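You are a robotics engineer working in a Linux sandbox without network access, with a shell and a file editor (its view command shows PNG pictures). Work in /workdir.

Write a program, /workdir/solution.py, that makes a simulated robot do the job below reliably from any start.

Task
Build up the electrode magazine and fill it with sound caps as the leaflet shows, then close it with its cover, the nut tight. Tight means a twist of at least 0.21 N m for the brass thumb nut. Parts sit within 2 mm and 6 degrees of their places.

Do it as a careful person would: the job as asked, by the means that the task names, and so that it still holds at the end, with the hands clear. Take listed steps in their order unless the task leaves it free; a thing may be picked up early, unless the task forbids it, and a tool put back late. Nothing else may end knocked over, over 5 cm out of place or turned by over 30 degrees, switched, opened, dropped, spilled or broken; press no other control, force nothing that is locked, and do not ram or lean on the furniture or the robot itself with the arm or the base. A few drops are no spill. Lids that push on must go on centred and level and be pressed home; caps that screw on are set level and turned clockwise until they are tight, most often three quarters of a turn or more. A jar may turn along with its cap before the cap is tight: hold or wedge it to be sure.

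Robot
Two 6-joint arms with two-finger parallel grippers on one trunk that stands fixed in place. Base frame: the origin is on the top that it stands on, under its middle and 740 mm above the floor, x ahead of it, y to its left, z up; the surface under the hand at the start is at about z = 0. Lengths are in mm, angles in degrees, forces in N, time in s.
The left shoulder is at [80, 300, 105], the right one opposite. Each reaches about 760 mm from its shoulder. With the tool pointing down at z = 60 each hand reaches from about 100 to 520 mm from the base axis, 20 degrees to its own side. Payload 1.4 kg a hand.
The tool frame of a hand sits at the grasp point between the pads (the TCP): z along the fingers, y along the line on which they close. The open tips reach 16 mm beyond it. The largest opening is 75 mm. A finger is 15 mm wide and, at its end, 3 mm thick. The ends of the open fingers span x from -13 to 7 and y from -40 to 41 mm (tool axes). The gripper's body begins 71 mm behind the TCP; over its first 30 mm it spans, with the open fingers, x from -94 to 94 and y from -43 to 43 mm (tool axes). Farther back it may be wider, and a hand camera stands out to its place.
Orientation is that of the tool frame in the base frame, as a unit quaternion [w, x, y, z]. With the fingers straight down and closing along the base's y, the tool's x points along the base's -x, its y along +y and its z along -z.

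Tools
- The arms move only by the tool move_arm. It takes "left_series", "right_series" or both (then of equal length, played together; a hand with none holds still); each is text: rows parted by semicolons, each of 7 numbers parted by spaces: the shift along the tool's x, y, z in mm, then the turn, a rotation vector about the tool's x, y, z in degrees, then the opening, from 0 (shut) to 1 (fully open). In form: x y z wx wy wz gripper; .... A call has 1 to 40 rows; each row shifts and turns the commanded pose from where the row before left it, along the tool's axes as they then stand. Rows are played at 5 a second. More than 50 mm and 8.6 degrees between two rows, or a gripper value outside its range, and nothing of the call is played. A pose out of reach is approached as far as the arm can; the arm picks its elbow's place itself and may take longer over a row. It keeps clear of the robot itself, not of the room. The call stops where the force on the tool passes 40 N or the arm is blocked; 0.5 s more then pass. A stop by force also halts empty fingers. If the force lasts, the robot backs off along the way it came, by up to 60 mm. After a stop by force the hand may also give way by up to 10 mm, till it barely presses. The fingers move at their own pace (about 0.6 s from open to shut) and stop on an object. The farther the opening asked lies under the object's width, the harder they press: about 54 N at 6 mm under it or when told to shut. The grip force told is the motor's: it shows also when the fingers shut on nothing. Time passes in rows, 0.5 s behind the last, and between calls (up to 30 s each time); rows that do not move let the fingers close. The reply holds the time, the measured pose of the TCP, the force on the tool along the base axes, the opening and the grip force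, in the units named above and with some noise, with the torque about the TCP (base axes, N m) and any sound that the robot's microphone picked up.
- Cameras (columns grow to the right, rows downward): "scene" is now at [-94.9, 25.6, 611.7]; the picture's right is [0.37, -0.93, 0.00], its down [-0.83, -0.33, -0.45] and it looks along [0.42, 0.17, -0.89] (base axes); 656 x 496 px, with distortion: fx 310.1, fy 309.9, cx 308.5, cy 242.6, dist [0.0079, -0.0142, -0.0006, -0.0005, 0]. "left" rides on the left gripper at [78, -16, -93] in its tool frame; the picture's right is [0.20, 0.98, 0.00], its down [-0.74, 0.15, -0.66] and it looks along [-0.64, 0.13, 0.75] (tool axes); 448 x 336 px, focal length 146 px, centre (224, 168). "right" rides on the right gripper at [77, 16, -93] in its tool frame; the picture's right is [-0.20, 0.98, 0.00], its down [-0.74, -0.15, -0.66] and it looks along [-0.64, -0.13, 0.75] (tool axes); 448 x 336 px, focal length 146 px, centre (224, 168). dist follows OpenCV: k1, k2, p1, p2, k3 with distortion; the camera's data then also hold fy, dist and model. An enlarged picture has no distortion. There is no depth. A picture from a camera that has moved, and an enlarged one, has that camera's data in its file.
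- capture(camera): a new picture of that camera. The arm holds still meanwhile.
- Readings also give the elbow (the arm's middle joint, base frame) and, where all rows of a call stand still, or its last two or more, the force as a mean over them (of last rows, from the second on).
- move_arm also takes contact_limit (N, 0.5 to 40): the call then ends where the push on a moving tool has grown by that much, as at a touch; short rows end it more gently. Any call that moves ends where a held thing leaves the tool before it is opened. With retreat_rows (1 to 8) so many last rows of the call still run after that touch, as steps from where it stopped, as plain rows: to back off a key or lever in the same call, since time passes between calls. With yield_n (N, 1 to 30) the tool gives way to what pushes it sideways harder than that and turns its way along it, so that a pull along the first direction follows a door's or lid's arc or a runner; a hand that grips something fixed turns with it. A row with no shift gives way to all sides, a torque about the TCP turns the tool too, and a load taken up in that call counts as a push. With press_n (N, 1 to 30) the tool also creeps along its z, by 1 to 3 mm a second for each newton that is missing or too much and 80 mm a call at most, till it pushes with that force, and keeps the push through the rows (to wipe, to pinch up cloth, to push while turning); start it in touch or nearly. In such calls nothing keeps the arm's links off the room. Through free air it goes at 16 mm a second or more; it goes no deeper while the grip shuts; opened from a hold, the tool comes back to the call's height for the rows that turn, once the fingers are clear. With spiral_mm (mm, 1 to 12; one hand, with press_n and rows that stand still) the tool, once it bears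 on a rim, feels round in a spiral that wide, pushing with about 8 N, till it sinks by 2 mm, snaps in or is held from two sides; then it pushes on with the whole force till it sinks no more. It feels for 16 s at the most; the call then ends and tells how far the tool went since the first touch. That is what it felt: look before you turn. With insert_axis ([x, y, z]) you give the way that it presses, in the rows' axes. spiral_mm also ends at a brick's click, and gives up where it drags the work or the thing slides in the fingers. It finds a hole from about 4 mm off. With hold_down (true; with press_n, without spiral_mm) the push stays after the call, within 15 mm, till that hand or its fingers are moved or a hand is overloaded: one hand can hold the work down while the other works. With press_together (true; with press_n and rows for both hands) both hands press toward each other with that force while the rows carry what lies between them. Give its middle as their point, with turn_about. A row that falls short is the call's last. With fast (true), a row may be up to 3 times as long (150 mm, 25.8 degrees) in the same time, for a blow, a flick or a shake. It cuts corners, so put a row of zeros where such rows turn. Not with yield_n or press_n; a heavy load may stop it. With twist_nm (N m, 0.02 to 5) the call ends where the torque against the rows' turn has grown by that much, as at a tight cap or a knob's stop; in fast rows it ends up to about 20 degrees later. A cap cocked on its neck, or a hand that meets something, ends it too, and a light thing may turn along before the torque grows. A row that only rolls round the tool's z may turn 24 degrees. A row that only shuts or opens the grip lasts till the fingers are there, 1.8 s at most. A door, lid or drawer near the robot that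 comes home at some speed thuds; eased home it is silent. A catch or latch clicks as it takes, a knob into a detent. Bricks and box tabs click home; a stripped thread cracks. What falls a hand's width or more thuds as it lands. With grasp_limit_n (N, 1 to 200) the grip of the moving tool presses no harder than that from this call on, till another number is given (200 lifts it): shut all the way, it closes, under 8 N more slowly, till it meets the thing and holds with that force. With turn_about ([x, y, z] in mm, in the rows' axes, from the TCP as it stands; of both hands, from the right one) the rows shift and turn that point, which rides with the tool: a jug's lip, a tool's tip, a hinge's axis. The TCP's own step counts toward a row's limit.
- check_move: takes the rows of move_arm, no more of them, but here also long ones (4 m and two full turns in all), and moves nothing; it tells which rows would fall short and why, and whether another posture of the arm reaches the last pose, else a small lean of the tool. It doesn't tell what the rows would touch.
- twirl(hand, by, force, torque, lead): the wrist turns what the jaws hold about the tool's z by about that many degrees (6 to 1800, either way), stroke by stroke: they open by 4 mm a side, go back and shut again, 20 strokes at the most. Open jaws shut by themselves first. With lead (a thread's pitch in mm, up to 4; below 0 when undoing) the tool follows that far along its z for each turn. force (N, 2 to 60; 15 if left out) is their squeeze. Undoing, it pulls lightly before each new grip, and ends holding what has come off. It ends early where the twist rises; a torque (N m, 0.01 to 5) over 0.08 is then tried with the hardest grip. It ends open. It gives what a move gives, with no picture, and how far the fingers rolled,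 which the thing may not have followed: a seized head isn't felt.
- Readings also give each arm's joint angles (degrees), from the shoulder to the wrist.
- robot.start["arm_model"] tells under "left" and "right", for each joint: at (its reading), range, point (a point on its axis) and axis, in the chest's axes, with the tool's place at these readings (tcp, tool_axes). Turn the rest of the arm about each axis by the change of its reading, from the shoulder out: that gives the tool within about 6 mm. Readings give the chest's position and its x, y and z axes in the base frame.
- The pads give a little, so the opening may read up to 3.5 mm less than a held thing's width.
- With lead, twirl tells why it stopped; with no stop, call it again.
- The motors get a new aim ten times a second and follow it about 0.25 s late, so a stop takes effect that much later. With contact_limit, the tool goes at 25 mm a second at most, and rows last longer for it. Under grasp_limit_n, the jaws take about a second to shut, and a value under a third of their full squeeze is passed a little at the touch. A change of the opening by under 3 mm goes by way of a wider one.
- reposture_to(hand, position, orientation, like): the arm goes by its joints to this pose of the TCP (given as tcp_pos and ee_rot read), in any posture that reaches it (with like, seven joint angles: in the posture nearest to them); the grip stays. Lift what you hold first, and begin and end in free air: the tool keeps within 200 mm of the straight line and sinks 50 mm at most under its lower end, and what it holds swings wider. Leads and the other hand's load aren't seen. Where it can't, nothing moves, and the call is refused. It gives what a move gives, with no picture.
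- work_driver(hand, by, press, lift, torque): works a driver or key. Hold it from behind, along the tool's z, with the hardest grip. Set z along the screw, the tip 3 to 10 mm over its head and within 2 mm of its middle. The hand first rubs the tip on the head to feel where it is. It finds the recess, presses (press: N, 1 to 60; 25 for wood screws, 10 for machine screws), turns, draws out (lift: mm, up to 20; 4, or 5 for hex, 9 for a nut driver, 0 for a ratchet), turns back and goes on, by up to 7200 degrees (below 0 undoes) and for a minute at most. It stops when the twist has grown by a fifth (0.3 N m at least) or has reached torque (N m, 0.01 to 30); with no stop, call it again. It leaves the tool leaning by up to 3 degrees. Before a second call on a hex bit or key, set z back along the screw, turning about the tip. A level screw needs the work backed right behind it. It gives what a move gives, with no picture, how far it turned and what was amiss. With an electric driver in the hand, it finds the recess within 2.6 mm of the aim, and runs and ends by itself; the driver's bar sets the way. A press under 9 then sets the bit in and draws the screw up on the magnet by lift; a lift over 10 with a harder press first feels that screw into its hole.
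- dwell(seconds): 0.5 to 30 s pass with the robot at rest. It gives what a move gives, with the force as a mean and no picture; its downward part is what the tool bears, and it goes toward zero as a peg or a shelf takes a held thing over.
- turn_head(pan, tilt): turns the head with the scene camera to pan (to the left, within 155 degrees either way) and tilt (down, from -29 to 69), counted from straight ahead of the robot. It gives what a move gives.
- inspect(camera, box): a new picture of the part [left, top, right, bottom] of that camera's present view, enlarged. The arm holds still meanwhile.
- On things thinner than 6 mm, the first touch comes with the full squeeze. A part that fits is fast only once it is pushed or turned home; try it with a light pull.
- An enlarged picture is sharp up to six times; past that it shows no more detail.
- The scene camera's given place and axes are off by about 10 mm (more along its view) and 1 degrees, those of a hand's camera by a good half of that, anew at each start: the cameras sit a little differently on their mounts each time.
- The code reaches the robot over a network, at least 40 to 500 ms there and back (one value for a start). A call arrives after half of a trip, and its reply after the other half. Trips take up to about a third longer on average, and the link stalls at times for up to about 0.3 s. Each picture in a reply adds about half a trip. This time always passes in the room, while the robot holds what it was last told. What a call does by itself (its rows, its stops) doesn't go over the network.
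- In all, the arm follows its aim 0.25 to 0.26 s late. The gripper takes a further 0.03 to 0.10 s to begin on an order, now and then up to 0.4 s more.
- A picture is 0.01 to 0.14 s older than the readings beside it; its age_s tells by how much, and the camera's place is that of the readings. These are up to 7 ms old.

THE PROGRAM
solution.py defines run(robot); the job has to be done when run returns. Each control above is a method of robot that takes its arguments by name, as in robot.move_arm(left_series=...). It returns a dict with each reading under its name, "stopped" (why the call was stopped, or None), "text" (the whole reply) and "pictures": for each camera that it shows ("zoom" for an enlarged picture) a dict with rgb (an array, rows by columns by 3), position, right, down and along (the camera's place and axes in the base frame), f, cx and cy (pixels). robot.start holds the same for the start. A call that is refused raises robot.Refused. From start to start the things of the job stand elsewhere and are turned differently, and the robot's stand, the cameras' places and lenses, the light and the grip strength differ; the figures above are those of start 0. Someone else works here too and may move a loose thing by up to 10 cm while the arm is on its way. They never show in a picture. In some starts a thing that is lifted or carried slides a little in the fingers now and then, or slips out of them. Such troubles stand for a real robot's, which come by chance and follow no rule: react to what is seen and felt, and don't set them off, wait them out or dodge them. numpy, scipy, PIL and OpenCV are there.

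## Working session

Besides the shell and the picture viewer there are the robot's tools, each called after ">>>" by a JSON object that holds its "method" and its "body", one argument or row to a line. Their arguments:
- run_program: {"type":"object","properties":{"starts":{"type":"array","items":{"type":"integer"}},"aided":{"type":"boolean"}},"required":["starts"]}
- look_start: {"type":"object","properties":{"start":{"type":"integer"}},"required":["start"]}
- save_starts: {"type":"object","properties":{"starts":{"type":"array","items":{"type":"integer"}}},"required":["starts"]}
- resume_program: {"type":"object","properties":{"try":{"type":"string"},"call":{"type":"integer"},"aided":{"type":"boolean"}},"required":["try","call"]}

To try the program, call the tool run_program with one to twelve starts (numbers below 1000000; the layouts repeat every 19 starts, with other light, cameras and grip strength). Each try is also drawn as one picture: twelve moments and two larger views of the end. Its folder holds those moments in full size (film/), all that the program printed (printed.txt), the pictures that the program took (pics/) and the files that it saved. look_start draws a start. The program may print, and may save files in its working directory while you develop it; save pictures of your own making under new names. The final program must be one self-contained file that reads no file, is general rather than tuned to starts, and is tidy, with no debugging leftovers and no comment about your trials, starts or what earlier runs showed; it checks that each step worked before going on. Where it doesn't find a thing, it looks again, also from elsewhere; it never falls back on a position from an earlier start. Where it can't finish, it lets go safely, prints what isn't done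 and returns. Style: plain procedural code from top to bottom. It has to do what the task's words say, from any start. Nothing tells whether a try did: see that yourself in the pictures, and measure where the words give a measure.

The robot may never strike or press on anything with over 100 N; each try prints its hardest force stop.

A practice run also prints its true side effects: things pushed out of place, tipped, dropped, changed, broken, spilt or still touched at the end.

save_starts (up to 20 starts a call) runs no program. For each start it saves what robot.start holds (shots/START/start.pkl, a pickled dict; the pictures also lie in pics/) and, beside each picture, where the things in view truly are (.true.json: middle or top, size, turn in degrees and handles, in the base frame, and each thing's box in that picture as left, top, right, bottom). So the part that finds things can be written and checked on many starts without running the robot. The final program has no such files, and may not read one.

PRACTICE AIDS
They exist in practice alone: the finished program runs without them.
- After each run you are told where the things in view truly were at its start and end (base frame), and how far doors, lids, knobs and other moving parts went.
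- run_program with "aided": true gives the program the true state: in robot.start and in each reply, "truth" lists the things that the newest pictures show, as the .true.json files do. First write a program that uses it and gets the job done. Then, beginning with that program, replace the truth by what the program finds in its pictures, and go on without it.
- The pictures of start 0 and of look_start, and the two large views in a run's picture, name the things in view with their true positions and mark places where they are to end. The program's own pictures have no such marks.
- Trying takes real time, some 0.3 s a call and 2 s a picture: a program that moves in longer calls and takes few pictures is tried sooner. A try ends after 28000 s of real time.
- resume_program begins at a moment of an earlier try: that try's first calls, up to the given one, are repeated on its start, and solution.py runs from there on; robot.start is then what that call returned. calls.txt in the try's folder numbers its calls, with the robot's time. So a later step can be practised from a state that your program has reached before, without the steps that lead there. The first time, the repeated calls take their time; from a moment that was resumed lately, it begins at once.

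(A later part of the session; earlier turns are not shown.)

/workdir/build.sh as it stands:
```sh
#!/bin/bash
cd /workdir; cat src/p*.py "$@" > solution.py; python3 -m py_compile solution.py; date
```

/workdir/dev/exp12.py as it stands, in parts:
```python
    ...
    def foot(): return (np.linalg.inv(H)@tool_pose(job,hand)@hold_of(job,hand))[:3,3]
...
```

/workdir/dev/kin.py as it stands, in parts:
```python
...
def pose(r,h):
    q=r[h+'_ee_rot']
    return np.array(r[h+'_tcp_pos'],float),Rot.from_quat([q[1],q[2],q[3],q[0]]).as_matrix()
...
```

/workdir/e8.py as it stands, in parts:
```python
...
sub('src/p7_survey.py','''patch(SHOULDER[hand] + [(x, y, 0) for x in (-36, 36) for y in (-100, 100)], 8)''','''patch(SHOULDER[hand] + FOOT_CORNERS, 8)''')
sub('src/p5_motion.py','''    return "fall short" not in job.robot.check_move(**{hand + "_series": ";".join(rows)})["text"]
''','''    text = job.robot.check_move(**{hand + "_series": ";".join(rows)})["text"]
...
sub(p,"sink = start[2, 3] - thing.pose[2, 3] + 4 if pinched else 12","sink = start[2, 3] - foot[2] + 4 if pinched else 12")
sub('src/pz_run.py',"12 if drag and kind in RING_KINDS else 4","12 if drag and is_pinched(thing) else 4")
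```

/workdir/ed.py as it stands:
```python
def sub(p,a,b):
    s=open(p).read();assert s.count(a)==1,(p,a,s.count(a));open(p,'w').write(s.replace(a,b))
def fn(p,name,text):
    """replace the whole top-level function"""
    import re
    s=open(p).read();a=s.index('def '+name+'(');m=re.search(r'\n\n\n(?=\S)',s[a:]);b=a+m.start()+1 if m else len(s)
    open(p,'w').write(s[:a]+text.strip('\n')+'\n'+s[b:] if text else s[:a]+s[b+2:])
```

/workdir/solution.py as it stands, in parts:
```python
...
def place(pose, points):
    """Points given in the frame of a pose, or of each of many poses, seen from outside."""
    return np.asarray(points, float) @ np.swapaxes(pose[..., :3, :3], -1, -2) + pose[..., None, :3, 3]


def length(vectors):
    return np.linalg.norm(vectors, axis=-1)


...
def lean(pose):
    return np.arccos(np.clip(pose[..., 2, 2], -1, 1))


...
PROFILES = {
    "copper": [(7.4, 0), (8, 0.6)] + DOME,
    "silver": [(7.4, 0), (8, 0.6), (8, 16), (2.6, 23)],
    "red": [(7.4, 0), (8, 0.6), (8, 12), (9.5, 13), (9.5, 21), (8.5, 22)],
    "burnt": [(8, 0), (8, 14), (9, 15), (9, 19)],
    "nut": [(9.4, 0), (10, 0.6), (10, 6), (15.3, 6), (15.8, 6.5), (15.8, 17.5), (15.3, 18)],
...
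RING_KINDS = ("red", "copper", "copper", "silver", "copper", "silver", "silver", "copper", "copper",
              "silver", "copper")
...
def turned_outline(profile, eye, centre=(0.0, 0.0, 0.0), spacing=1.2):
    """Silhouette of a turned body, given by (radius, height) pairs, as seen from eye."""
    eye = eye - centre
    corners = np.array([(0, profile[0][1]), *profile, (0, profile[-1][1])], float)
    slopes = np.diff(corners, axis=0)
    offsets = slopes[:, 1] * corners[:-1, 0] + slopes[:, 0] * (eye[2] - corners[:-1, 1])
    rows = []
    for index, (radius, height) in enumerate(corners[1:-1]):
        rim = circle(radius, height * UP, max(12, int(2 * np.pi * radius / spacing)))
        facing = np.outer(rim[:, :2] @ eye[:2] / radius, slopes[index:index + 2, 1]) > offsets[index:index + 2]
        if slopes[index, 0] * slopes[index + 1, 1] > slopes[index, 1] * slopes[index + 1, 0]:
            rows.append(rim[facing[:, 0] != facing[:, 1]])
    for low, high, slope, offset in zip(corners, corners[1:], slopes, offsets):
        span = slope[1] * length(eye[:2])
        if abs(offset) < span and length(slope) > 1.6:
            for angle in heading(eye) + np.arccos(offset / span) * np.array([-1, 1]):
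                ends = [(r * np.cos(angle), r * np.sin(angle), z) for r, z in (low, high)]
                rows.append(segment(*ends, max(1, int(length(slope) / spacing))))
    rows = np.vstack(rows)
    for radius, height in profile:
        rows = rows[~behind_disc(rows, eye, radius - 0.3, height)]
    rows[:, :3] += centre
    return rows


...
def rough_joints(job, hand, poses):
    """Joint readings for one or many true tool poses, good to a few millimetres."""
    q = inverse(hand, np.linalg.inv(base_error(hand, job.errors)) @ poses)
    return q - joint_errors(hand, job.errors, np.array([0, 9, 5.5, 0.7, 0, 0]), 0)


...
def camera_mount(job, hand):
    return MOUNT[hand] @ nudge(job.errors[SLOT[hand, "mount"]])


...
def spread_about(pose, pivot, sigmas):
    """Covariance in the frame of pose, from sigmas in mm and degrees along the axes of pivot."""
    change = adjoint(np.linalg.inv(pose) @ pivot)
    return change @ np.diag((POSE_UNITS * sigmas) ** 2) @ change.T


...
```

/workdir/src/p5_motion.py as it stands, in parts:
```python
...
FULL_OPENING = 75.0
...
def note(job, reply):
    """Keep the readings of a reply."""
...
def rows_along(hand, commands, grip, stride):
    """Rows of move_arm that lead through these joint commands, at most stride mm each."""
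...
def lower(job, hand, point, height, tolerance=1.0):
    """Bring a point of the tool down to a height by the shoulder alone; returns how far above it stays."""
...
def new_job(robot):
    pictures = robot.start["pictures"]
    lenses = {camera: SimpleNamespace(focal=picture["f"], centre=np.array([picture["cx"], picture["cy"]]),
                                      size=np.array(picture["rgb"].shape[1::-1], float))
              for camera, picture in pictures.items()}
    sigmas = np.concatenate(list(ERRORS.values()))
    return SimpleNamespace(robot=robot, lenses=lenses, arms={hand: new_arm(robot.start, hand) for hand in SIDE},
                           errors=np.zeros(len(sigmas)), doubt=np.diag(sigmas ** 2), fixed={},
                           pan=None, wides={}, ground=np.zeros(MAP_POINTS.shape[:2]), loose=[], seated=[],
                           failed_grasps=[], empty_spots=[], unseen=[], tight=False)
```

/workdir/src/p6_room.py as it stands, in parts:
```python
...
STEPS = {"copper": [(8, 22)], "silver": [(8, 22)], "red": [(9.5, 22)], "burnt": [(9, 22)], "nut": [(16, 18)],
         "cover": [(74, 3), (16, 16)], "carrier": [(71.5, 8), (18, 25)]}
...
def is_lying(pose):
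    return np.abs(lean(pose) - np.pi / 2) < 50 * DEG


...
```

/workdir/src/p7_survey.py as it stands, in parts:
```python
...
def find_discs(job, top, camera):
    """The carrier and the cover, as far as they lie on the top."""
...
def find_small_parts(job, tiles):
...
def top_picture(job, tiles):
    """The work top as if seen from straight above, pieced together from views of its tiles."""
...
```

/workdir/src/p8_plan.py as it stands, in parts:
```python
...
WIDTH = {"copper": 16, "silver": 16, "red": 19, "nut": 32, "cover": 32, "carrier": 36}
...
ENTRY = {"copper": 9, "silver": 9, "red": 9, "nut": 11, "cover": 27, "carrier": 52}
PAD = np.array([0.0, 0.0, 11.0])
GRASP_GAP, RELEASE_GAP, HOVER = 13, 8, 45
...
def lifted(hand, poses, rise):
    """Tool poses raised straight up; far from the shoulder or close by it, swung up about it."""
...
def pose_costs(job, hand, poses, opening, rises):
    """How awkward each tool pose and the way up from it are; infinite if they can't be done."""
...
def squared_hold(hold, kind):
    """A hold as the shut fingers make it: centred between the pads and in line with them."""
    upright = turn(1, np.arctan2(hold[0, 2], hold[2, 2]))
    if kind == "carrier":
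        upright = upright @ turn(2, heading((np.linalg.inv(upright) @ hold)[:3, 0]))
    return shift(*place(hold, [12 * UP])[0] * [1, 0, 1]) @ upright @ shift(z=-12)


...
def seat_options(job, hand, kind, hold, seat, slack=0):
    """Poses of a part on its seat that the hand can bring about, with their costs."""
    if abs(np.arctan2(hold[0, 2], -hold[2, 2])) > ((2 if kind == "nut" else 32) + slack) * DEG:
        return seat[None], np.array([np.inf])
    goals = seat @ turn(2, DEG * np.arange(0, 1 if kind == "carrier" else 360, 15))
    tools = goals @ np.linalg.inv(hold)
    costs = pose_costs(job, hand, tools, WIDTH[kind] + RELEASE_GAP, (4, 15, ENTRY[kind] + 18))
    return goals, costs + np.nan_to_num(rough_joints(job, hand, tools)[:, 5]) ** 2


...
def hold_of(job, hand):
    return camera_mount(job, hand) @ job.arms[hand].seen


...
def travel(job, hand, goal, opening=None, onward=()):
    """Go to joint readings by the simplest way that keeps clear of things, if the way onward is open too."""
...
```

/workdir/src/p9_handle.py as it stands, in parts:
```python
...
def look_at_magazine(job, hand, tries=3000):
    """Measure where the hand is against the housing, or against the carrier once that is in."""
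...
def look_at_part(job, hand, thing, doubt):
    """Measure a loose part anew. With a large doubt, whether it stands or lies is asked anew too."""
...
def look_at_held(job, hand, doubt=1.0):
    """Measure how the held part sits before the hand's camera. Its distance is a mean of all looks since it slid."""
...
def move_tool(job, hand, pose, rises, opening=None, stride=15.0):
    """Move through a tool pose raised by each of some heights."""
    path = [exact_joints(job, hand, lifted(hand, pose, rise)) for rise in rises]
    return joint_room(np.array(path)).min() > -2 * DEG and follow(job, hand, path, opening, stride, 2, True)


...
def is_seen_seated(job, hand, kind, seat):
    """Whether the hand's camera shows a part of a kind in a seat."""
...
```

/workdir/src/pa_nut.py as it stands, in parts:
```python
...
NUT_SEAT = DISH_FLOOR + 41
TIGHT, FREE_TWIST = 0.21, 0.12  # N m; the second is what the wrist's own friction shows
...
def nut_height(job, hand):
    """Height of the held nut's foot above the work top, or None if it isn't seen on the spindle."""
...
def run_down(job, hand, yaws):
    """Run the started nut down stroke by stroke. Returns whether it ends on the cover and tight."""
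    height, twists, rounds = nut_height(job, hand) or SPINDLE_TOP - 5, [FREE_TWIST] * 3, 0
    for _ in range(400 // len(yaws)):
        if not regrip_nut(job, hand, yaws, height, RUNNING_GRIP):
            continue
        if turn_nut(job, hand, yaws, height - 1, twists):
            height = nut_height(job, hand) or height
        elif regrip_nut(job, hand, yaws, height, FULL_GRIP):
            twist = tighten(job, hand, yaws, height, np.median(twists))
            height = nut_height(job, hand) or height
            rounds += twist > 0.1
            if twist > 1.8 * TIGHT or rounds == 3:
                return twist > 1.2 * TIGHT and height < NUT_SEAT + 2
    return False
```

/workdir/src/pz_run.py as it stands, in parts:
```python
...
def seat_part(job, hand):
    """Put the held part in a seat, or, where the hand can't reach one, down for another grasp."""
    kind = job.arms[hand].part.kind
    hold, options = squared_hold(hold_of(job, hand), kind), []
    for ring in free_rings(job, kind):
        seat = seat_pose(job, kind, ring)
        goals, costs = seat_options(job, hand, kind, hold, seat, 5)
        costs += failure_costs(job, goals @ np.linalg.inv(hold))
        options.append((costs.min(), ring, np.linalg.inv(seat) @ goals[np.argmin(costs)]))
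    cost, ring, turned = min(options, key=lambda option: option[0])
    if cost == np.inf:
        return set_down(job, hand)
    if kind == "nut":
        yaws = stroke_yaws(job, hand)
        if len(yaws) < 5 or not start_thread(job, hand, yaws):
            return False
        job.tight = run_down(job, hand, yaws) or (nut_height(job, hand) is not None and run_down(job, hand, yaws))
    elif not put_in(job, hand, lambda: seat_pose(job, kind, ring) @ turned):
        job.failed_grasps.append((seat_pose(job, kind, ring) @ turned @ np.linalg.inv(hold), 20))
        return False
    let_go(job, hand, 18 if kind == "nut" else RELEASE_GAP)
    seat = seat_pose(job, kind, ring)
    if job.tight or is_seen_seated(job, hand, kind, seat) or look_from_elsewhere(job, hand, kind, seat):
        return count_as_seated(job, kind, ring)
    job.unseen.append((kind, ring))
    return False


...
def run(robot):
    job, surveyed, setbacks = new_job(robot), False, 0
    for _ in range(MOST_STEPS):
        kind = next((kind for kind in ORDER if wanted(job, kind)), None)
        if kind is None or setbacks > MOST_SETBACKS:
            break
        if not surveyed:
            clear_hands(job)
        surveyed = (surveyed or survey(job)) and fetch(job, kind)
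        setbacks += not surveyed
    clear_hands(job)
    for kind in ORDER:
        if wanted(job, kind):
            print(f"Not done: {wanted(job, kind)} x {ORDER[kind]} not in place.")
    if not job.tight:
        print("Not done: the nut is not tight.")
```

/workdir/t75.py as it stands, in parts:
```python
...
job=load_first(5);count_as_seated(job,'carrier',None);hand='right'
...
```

```bash
cd /workdir; grep -n "tight" dev/rec.py src/*.py | cut -c1-160; cat > /tmp/e.py <<'EOF'
from ed import *
n='src/pa_nut.py'
sub(n,'Returns whether it ends on the cover and tight."""','Returns its twist if it ends on the cover and tight, else None."""')
sub(n,'''                return twist > 1.2 * TIGHT and height < NUT_SEAT + 2
    return False''','''                return twist if twist > 1.2 * TIGHT and height < NUT_SEAT + 2 else None
    return None''')
r='src/pz_run.py'
sub(r,'''        job.tight = run_down(job, hand, yaws) or (nut_height(job, hand) is not None and run_down(job, hand, yaws))''','''        job.nut_twist = run_down(job, hand, yaws) or (nut_height(job, hand) and run_down(job, hand, yaws))''')
sub(r,'if job.tight or is_seen','if job.nut_twist or is_seen')
sub(r,'''    if not job.tight:
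        print("Not done: the nut is not tight.")''','''    if job.nut_twist:
        print(f"The magazine is filled and closed; the nut took a twist of {job.nut_twist:.2f} N m.")
    else:
        print("Not done: the nut is not tight.")''')
sub('src/p5_motion.py','tight=False','nut_twist=None')
EOF
python3 /tmp/e.py; ./build.sh; awk 'length>125' solution.py | wc -l; awk 'length>120' solution.py | wc -l; cat src/p4_filter.py | head -90
```

```text
dev/rec.py:83:for _n in ('line_up', 'run_down', 'start_thread', 'tighten'):
src/p5_motion.py:194:                           failed_grasps=[], empty_spots=[], unseen=[], tight=False)
src/pa_nut.py:92:def tighten(job, hand, yaws, height, free):
src/pa_nut.py:104:    """Run the started nut down stroke by stroke. Returns whether it ends on the cover and tight."""
src/pa_nut.py:112:            twist = tighten(job, hand, yaws, height, np.median(twists))
src/pz_run.py:55:        job.tight = run_down(job, hand, yaws) or (nut_height(job, hand) is not None and run_down(job, hand, yaws))
src/pz_run.py:61:    if job.tight or is_seen_seated(job, hand, kind, seat) or look_from_elsewhere(job, hand, kind, seat):
src/pz_run.py:130:    if not job.tight:
src/pz_run.py:131:        print("Not done: the nut is not tight.")
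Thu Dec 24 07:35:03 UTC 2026
3
15


# ---------------------------------------------------------------------------------------------
# What is truly where: a Kalman filter over the errors of arms and cameras and the fixed places
# ---------------------------------------------------------------------------------------------

MOUNT = {"left": nudge([77.4, -16, -93.5, *DEG * np.array([-34.35, -27.94, 74.68])]),
         "right": nudge([77.4, 16, -93.5, *DEG * np.array([-29.5, -36.22, 96.82])])}
BACKLASH = DEG * np.array([0.12, 0.06, 0.02, 0.07, 0.11, 0.08])
POSE_UNITS = np.array([1, 1, 1, DEG, DEG, DEG])
ARM_ERRORS = {"base": POSE_UNITS * [15, 15, 10, 0.9, 0.9, 2], "zero": DEG * np.array([0.1, 1.8, 1.8, 3, 2, 1.8]),
              "sag": DEG * np.array([0.01, 0.06, 0.1, 0.3, 0.4, 0.01]),
              "wobble": DEG * np.array([0.08, 0.08, 0.1, 0.15, 0.12, 0.12]),
              "mount": POSE_UNITS * [3.5, 3.5, 3.5, 0.5, 0.5, 0.5]}
ERRORS = {"scene": POSE_UNITS * [8, 8, 14, 1, 1, 1], "head": POSE_UNITS * [0.7, 0.7, 0.7, 0.1, 0.1, 0.1],
          "view": POSE_UNITS * [0.1, 0.1, 0.1, 0.04, 0.04, 0.04], "housing": np.ones(6), "carrier": np.ones(6),
          **{(hand, name): sigmas for hand in SIDE for name, sigmas in ARM_ERRORS.items()}}
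SLOT = {name: slice(6 * index, 6 * index + 6) for index, name in enumerate(ERRORS)}


def forget(job, name, kept=0.0, spread=None):
    """Let one block of the filter fade back toward not being known."""
    slot = SLOT[name]
    job.errors[slot] *= kept
    job.doubt[slot] *= kept
    job.doubt[:, slot] *= kept
    job.doubt[slot, slot] += (1 - kept ** 2) * (np.diag(ERRORS[name] ** 2) if spread is None else spread)


def unsettle(job, hand):
    """After a look in vain, allow that the hand is farther from where it is thought to be."""
    forget(job, (hand, "wobble"), spread=np.diag((3 * ARM_ERRORS["wobble"]) ** 2))


def anchor(job, name):
    """Take a fixed thing's present pose as exact, so that all else is learnt relative to it."""
    slot = SLOT[name]
    job.doubt -= job.doubt[:, slot] @ np.linalg.solve(job.doubt[slot, slot] + 1e-10 * np.eye(6), job.doubt[slot])


def base_error(hand, errors):
    return shift(*SHOULDER[hand]) @ nudge(errors[SLOT[hand, "base"]]) @ shift(*-SHOULDER[hand])


def joint_errors(hand, errors, torques, play):
    return (errors[SLOT[hand, "zero"]] + errors[SLOT[hand, "sag"]] * torques + errors[SLOT[hand, "wobble"]]
            - BACKLASH * play)


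def true_tool(hand, errors, q, torques, play):
    return base_error(hand, errors) @ forward(hand, q + joint_errors(hand, errors, torques, play))


def tool_pose(job, hand):
    arm = job.arms[hand]
    return true_tool(hand, job.errors, arm.q, gravity_torques(hand, arm.q), arm.play)


def rough_joints(job, hand, poses):
    """Joint readings for one or many true tool poses, good to a few millimetres."""
    q = inverse(hand, np.linalg.inv(base_error(hand, job.errors)) @ poses)
    return q - joint_errors(hand, job.errors, np.array([0, 9, 5.5, 0.7, 0, 0]), 0)


def exact_joints(job, hand, pose):
    """Joint readings at which the tool truly has this pose, coming from where the arm is."""
    arm = job.arms[hand]
    q = inverse(hand, np.linalg.inv(base_error(hand, job.errors)) @ pose)
    q = q - joint_errors(hand, job.errors, gravity_torques(hand, q), 0)
    return q + BACKLASH * np.clip((q - arm.q + BACKLASH * arm.play) / 1e-3, -1, 1)


def camera_mount(job, hand):
    return MOUNT[hand] @ nudge(job.errors[SLOT[hand, "mount"]])


def camera_pose(view, errors):
    if view.camera == "scene":
        pose = view.told @ nudge(errors[SLOT["scene"]] + errors[SLOT["head"]])
    else:
        pose = (true_tool(view.camera, errors, view.q, view.torques, view.play) @ MOUNT[view.camera]
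                @ nudge(errors[SLOT[view.camera, "mount"]]))
    return pose @ nudge(errors[SLOT["view"]])


def camera_slopes(job, view):
    """How the camera's pose changes with each error of the filter."""
    names = ["scene", "head"] if view.camera == "scene" else [(view.camera, name) for name in ARM_ERRORS]
    pose = camera_pose(view, job.errors)
    slopes = np.zeros((6, len(job.errors)))
```

```bash
cd /workdir; grep -n '.\{121,\}' src/*.py
```

```text
src/p5_motion.py:89:    rows = rows_along(hand, commands[:2], arm.grip, 45.0) + rows_along(hand, commands[1:], arm.grip, stride) if path else []
src/p6_room.py:62:            shapes += [([thing.pose[:3, 3]], radius, round(thing.pose[2, 3] + top)) for radius, top in STEPS[thing.kind]]
src/p7_survey.py:130:    scores = sum(cv2.filter2D(view.field[..., k], -1, ring * part) for k, part in enumerate((y ** 2 - x ** 2, 2 * x * y)))
src/p8_plan.py:105:    usable = (gaps > 12) & (points[:, 0] > 90) & (length(points - thing.pose[:3, 3] * [1, 1, 0]) > 60 * (not is_lying(thing.pose)))
src/p8_plan.py:114:    leans = [0] if thing.kind == "carrier" else [0, -8, 8, -15, 15, -21, 21] + [-90, 90, -98, 98] * int(lean(thing.pose) > 1)
src/p8_plan.py:122:    return goals, costs + pose_costs(job, hand, goals @ np.linalg.inv(hold), WIDTH[thing.kind] + RELEASE_GAP, (0, HOVER))
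src/p9_handle.py:82:            things = find_small_parts(job, tiles) if kind in PROFILES else find_discs(job, top_picture(job, tiles), hand)
src/p9_handle.py:163:    seen = look_at_part(job, hand, thing, 6) or (note(job, job.robot.dwell(seconds=1)) and look_at_part(job, hand, thing, 9))
src/p9_handle.py:215:    arm.seen = np.linalg.inv(camera_mount(job, hand)) @ squared_hold(np.linalg.inv(arm.taken_at) @ thing.pose, thing.kind)
src/p9_handle.py:241:        if not travel(job, hand, rough_joints(job, hand, lifted(hand, tool, HOVER)), onward=[rough_joints(job, hand, tool)]):
src/p9_handle.py:246:        if move_tool(job, hand, tool, (20, 8, 2)) and (lower(job, hand, PAD, place(tool, [PAD])[0, 2] - 1.5) < 8 or goal is None):
src/p9_handle.py:285:        if seen and miss < 3 * tolerance and look_at_held(job, hand) and length((hold_of(job, hand) - planned)[:3, 3]) < 0.8:
src/p9_handle.py:300:            move_tool(job, hand, goal_of() @ np.linalg.inv(hold_of(job, hand)), np.linspace(ENTRY[kind] - 10, 0, 4), stride=9)
src/p9_handle.py:320:    spread = spread_about(seat, seat, [0.6, 0.6, 0.6, 1, 1, 0.8] if kind in RING_KINDS else [0.6, 0.6, 0.6, 0.2, 0.2, 0.8])
src/p9_handle.py:328:        if travel(job, hand, goal, FULL_OPENING) and look_at_magazine(job, hand) and is_seen_seated(job, hand, kind, seat):
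```

```bash
cd /workdir; cat > /tmp/e.py <<'EOF'
from ed import *
sub('src/p5_motion.py','''    rows = rows_along(hand, commands[:2], arm.grip, 45.0) + rows_along(hand, commands[1:], arm.grip, stride) if path else []
''','''    rows = []
    if path:
        rows = rows_along(hand, commands[:2], arm.grip, 45.0) + rows_along(hand, commands[1:], arm.grip, stride)
''')
sub('src/p6_room.py','''            shapes += [([thing.pose[:3, 3]], radius, round(thing.pose[2, 3] + top)) for radius, top in STEPS[thing.kind]]''','''            foot = thing.pose[:3, 3]
            shapes += [([foot], radius, round(foot[2] + top)) for radius, top in STEPS[thing.kind]]''')
sub('src/p7_survey.py','''    scores = sum(cv2.filter2D(view.field[..., k], -1, ring * part) for k, part in enumerate((y ** 2 - x ** 2, 2 * x * y)))''','''    scores = sum(cv2.filter2D(view.field[..., k], -1, ring * part)
                 for k, part in enumerate((y ** 2 - x ** 2, 2 * x * y)))''')
p='src/p8_plan.py'
sub(p,'''    usable = (gaps > 12) & (points[:, 0] > 90) & (length(points - thing.pose[:3, 3] * [1, 1, 0]) > 60 * (not is_lying(thing.pose)))''','''    elsewhere = length(points - thing.pose[:3, 3] * [1, 1, 0]) > 60 * (not is_lying(thing.pose))
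    usable = (gaps > 12) & (points[:, 0] > 90) & elsewhere''')
sub(p,'''    leans = [0] if thing.kind == "carrier" else [0, -8, 8, -15, 15, -21, 21] + [-90, 90, -98, 98] * int(lean(thing.pose) > 1)''','''    leans = [0]
    if thing.kind != "carrier":
        leans += [-8, 8, -15, 15, -21, 21] + [-90, 90, -98, 98] * int(lean(thing.pose) > 1)''')
sub(p,'''    return goals, costs + pose_costs(job, hand, goals @ np.linalg.inv(hold), WIDTH[thing.kind] + RELEASE_GAP, (0, HOVER))''','''    tools = goals @ np.linalg.inv(hold)
    return goals, costs + pose_costs(job, hand, tools, WIDTH[thing.kind] + RELEASE_GAP, (0, HOVER))''')
h='src/p9_handle.py'
sub(h,'''            things = find_small_parts(job, tiles) if kind in PROFILES else find_discs(job, top_picture(job, tiles), hand)
''','''            small = kind in PROFILES
            things = find_small_parts(job, tiles) if small else find_discs(job, top_picture(job, tiles), hand)
''')
sub(h,'''    seen = look_at_part(job, hand, thing, 6) or (note(job, job.robot.dwell(seconds=1)) and look_at_part(job, hand, thing, 9))
''','''    seen = look_at_part(job, hand, thing, 6)
    if not seen:
        note(job, job.robot.dwell(seconds=1))
        seen = look_at_part(job, hand, thing, 9)
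''')
sub(h,'''    arm.seen = np.linalg.inv(camera_mount(job, hand)) @ squared_hold(np.linalg.inv(arm.taken_at) @ thing.pose, thing.kind)
''','''    hold = squared_hold(np.linalg.inv(arm.taken_at) @ thing.pose, thing.kind)
    arm.seen = np.linalg.inv(camera_mount(job, hand)) @ hold
''')
sub(h,'''        if not travel(job, hand, rough_joints(job, hand, lifted(hand, tool, HOVER)), onward=[rough_joints(job, hand, tool)]):
''','''        above = rough_joints(job, hand, lifted(hand, tool, HOVER))
        if not travel(job, hand, above, onward=[rough_joints(job, hand, tool)]):
''')
sub(h,'''        if move_tool(job, hand, tool, (20, 8, 2)) and (lower(job, hand, PAD, place(tool, [PAD])[0, 2] - 1.5) < 8 or goal is None):
''','''        height = place(tool, [PAD])[0, 2] - 1.5
        if move_tool(job, hand, tool, (20, 8, 2)) and (lower(job, hand, PAD, height) < 8 or goal is None):
''')
sub(h,'''        if seen and miss < 3 * tolerance and look_at_held(job, hand) and length((hold_of(job, hand) - planned)[:3, 3]) < 0.8:
''','''        if (seen and miss < 3 * tolerance and look_at_held(job, hand)
                and length((hold_of(job, hand) - planned)[:3, 3]) < 0.8):
''')
sub(h,'''            move_tool(job, hand, goal_of() @ np.linalg.inv(hold_of(job, hand)), np.linspace(ENTRY[kind] - 10, 0, 4), stride=9)
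''','''            tool = goal_of() @ np.linalg.inv(hold_of(job, hand))
            move_tool(job, hand, tool, np.linspace(ENTRY[kind] - 10, 0, 4), stride=9)
''')
sub(h,'''    spread = spread_about(seat, seat, [0.6, 0.6, 0.6, 1, 1, 0.8] if kind in RING_KINDS else [0.6, 0.6, 0.6, 0.2, 0.2, 0.8])
''','''    tilt = 1 if kind in RING_KINDS else 0.2
    spread = spread_about(seat, seat, [0.6, 0.6, 0.6, tilt, tilt, 0.8])
''')
sub(h,'''        if travel(job, hand, goal, FULL_OPENING) and look_at_magazine(job, hand) and is_seen_seated(job, hand, kind, seat):
''','''        if (travel(job, hand, goal, FULL_OPENING) and look_at_magazine(job, hand)
                and is_seen_seated(job, hand, kind, seat)):
''')
EOF
python3 /tmp/e.py; ./build.sh; grep -n '.\{121,\}' src/*.py; cat > t92.py <<'EOF'
import ast,builtins,symtable
src=open('/workdir/solution.py').read();tree=ast.parse(src)
top=set()
for n in tree.body:
    if isinstance(n,ast.FunctionDef): top.add(n.name)
    elif isinstance(n,(ast.Import,ast.ImportFrom)): top|={a.asname or a.name for a in n.names}
    else: top|={x.id for x in ast.walk(n) if isinstance(x,ast.Name) and isinstance(x.ctx,ast.Store)}
used={x.id for x in ast.walk(tree) if isinstance(x,ast.Name) and isinstance(x.ctx,ast.Load)}
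print('unused top',top-used)
def walk(t):
    for s in t.get_symbols():
        if s.is_global() and s.is_referenced() and s.get_name() not in top and not hasattr(builtins,s.get_name()): print('undefined',t.get_name(),s.get_name())
    for c in t.get_children(): walk(c)
walk(symtable.symtable(src,'s','exec'))
for f in ast.walk(tree):
    if isinstance(f,ast.FunctionDef):
        st={x.id for x in ast.walk(f) if isinstance(x,ast.Name) and isinstance(x.ctx,ast.Store)}|{a.arg for a in f.args.args}
        ld={x.id for x in ast.walk(f) if isinstance(x,ast.Name) and isinstance(x.ctx,ast.Load)}
        if st-ld-{'_'}: print('unused local',f.name,st-ld-{'_'})
at={x.attr for x in ast.walk(tree) if isinstance(x,ast.Attribute) and isinstance(x.ctx,ast.Load)}
print('attrs never read',{x.attr for x in ast.walk(tree) if isinstance(x,ast.Attribute) and isinstance(x.ctx,ast.Store)}-at,{k.arg for c in ast.walk(tree) if isinstance(c,ast.Call) and getattr(c.func,'id','')=='SimpleNamespace' for k in c.keywords}-at)
EOF
python3 t92.py; cp -r src src_bak_s15
```

```text
unused top {'run'}
attrs never read set() set()
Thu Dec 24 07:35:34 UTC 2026
```

```bash
cd /workdir; ls runs | grep "^03[0-3]" | tr '\n' ' '; cat ev.py | head -40; ./build.sh dev/rec.py
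```

```text
030_start10 030_start5 031_start1 031_start10 031_start12 031_start14 031_start15 031_start16 031_start17 031_start3 031_start4 031_start7 031_start8 031_start9 032_start19 032_start21 032_start23 032_start24 032_start25 032_start26 032_start28 032_start30 032_start32 032_start33 032_start37 032_start48 033_start10 033_start23 033_start24 033_start42 033_start43 033_start48 033_start52 033_start62 033_start67 033_start86 import sys,re,glob,collections
# ev.py RUNNO [starts] : one-line story of each try
for d in sorted(glob.glob(f'/workdir/runs/{sys.argv[1]}_start*'),key=lambda d:int(d.split('start')[-1])):
    if len(sys.argv)>2 and d.split('start')[-1] not in sys.argv[2:]: continue
    out=[];kind='';tries=0
    for l in open(d+'/log.txt'):
        w=l.split()
        if len(w)<3 or not w[0].isdigit(): 
            if 'Error' in l: out.append(l.strip()[:100])
            continue
        n,e=w[0],' '.join(w[2:])
        if e.startswith('plan_grasp'): 
            kind=w[4][:3] if w[4]!='carrier' else 'CAR';tries=0
            if e.endswith('none'): out.append(f'NOPLAN-{kind}')
        elif e=='survey': out.append(f'SURVEY@{n}')
        elif e.startswith('approach ->') and 'there' not in e: out.append(f'{w[-1]}-{kind}@{n}')
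        elif e.startswith('grip -> False'): out.append(f'NOGRIP-{kind}@{n}')
        elif e.startswith('draw_nearer ->'): out.append(f'hook{w[-1]}@{n}')
        elif e.startswith('look_from_elsewhere ->'): out.append(f'else{w[-1]}@{n}')
        elif e.startswith('line_up ->'):
            tries+=1
            if 'False' in e: out.append(f'NOLINE@{n}')
        elif e.startswith('put_in ->'): out.append(f'{kind}{"" if tries==1 else "*"+str(tries)+"@"+n}' if 'True' in e else f'NOPUT-{kind}@{n}')
        elif e.startswith('set_down ->'): out.append('r' if 'True' in e else f'NOSET@{n}')
        elif e.startswith('run_down ->'): out.append('NUT='+w[-1])
        elif e.startswith('tighten ->'): out.append('tw'+w[-1])
        elif e.startswith('is_seen_seated -> none'): out.append(f'NOTSEEN@{n}')
        elif e.startswith('search_with_hands') and '->' not in e: out.append(f'SWEEP-{w[-1][:3]}@{n}')
        elif e.startswith('REFUSED'): out.append(f'REFUSED@{n}')
        elif e.startswith('start_thread ->'): out.append(f'thread{tries}'+('' if 'True' in e else 'FAIL'))
        elif e.startswith('STOPPED') and 'torque grew' not in e: out.append(('SLIP' if 'left the tool' in e else 'FORCE' if 'force' in e else 'STOP')+f'-{kind}@{n}')
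        elif e.startswith('MOVE_ARM'): out.append(f'REACH@{n}')
        elif e.startswith('SOUND'): out.append(f'SOUND@{n}')
        elif e.startswith('calibrate -> False'): out.append(f'NOCAL@{n}')
        elif e.startswith('NOTE'): out.append('_'.join(w[3:])[:30]+f'@{n}')
        elif e.startswith('END'): out.append(f'END n={n} t={w[1]} wall={w[-1]}')
    s=[];
    for o in out:
        b=o.split('@')[0]
        if s and s[-1][0]==b: s[-1][2]+=1
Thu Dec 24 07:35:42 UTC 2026
```

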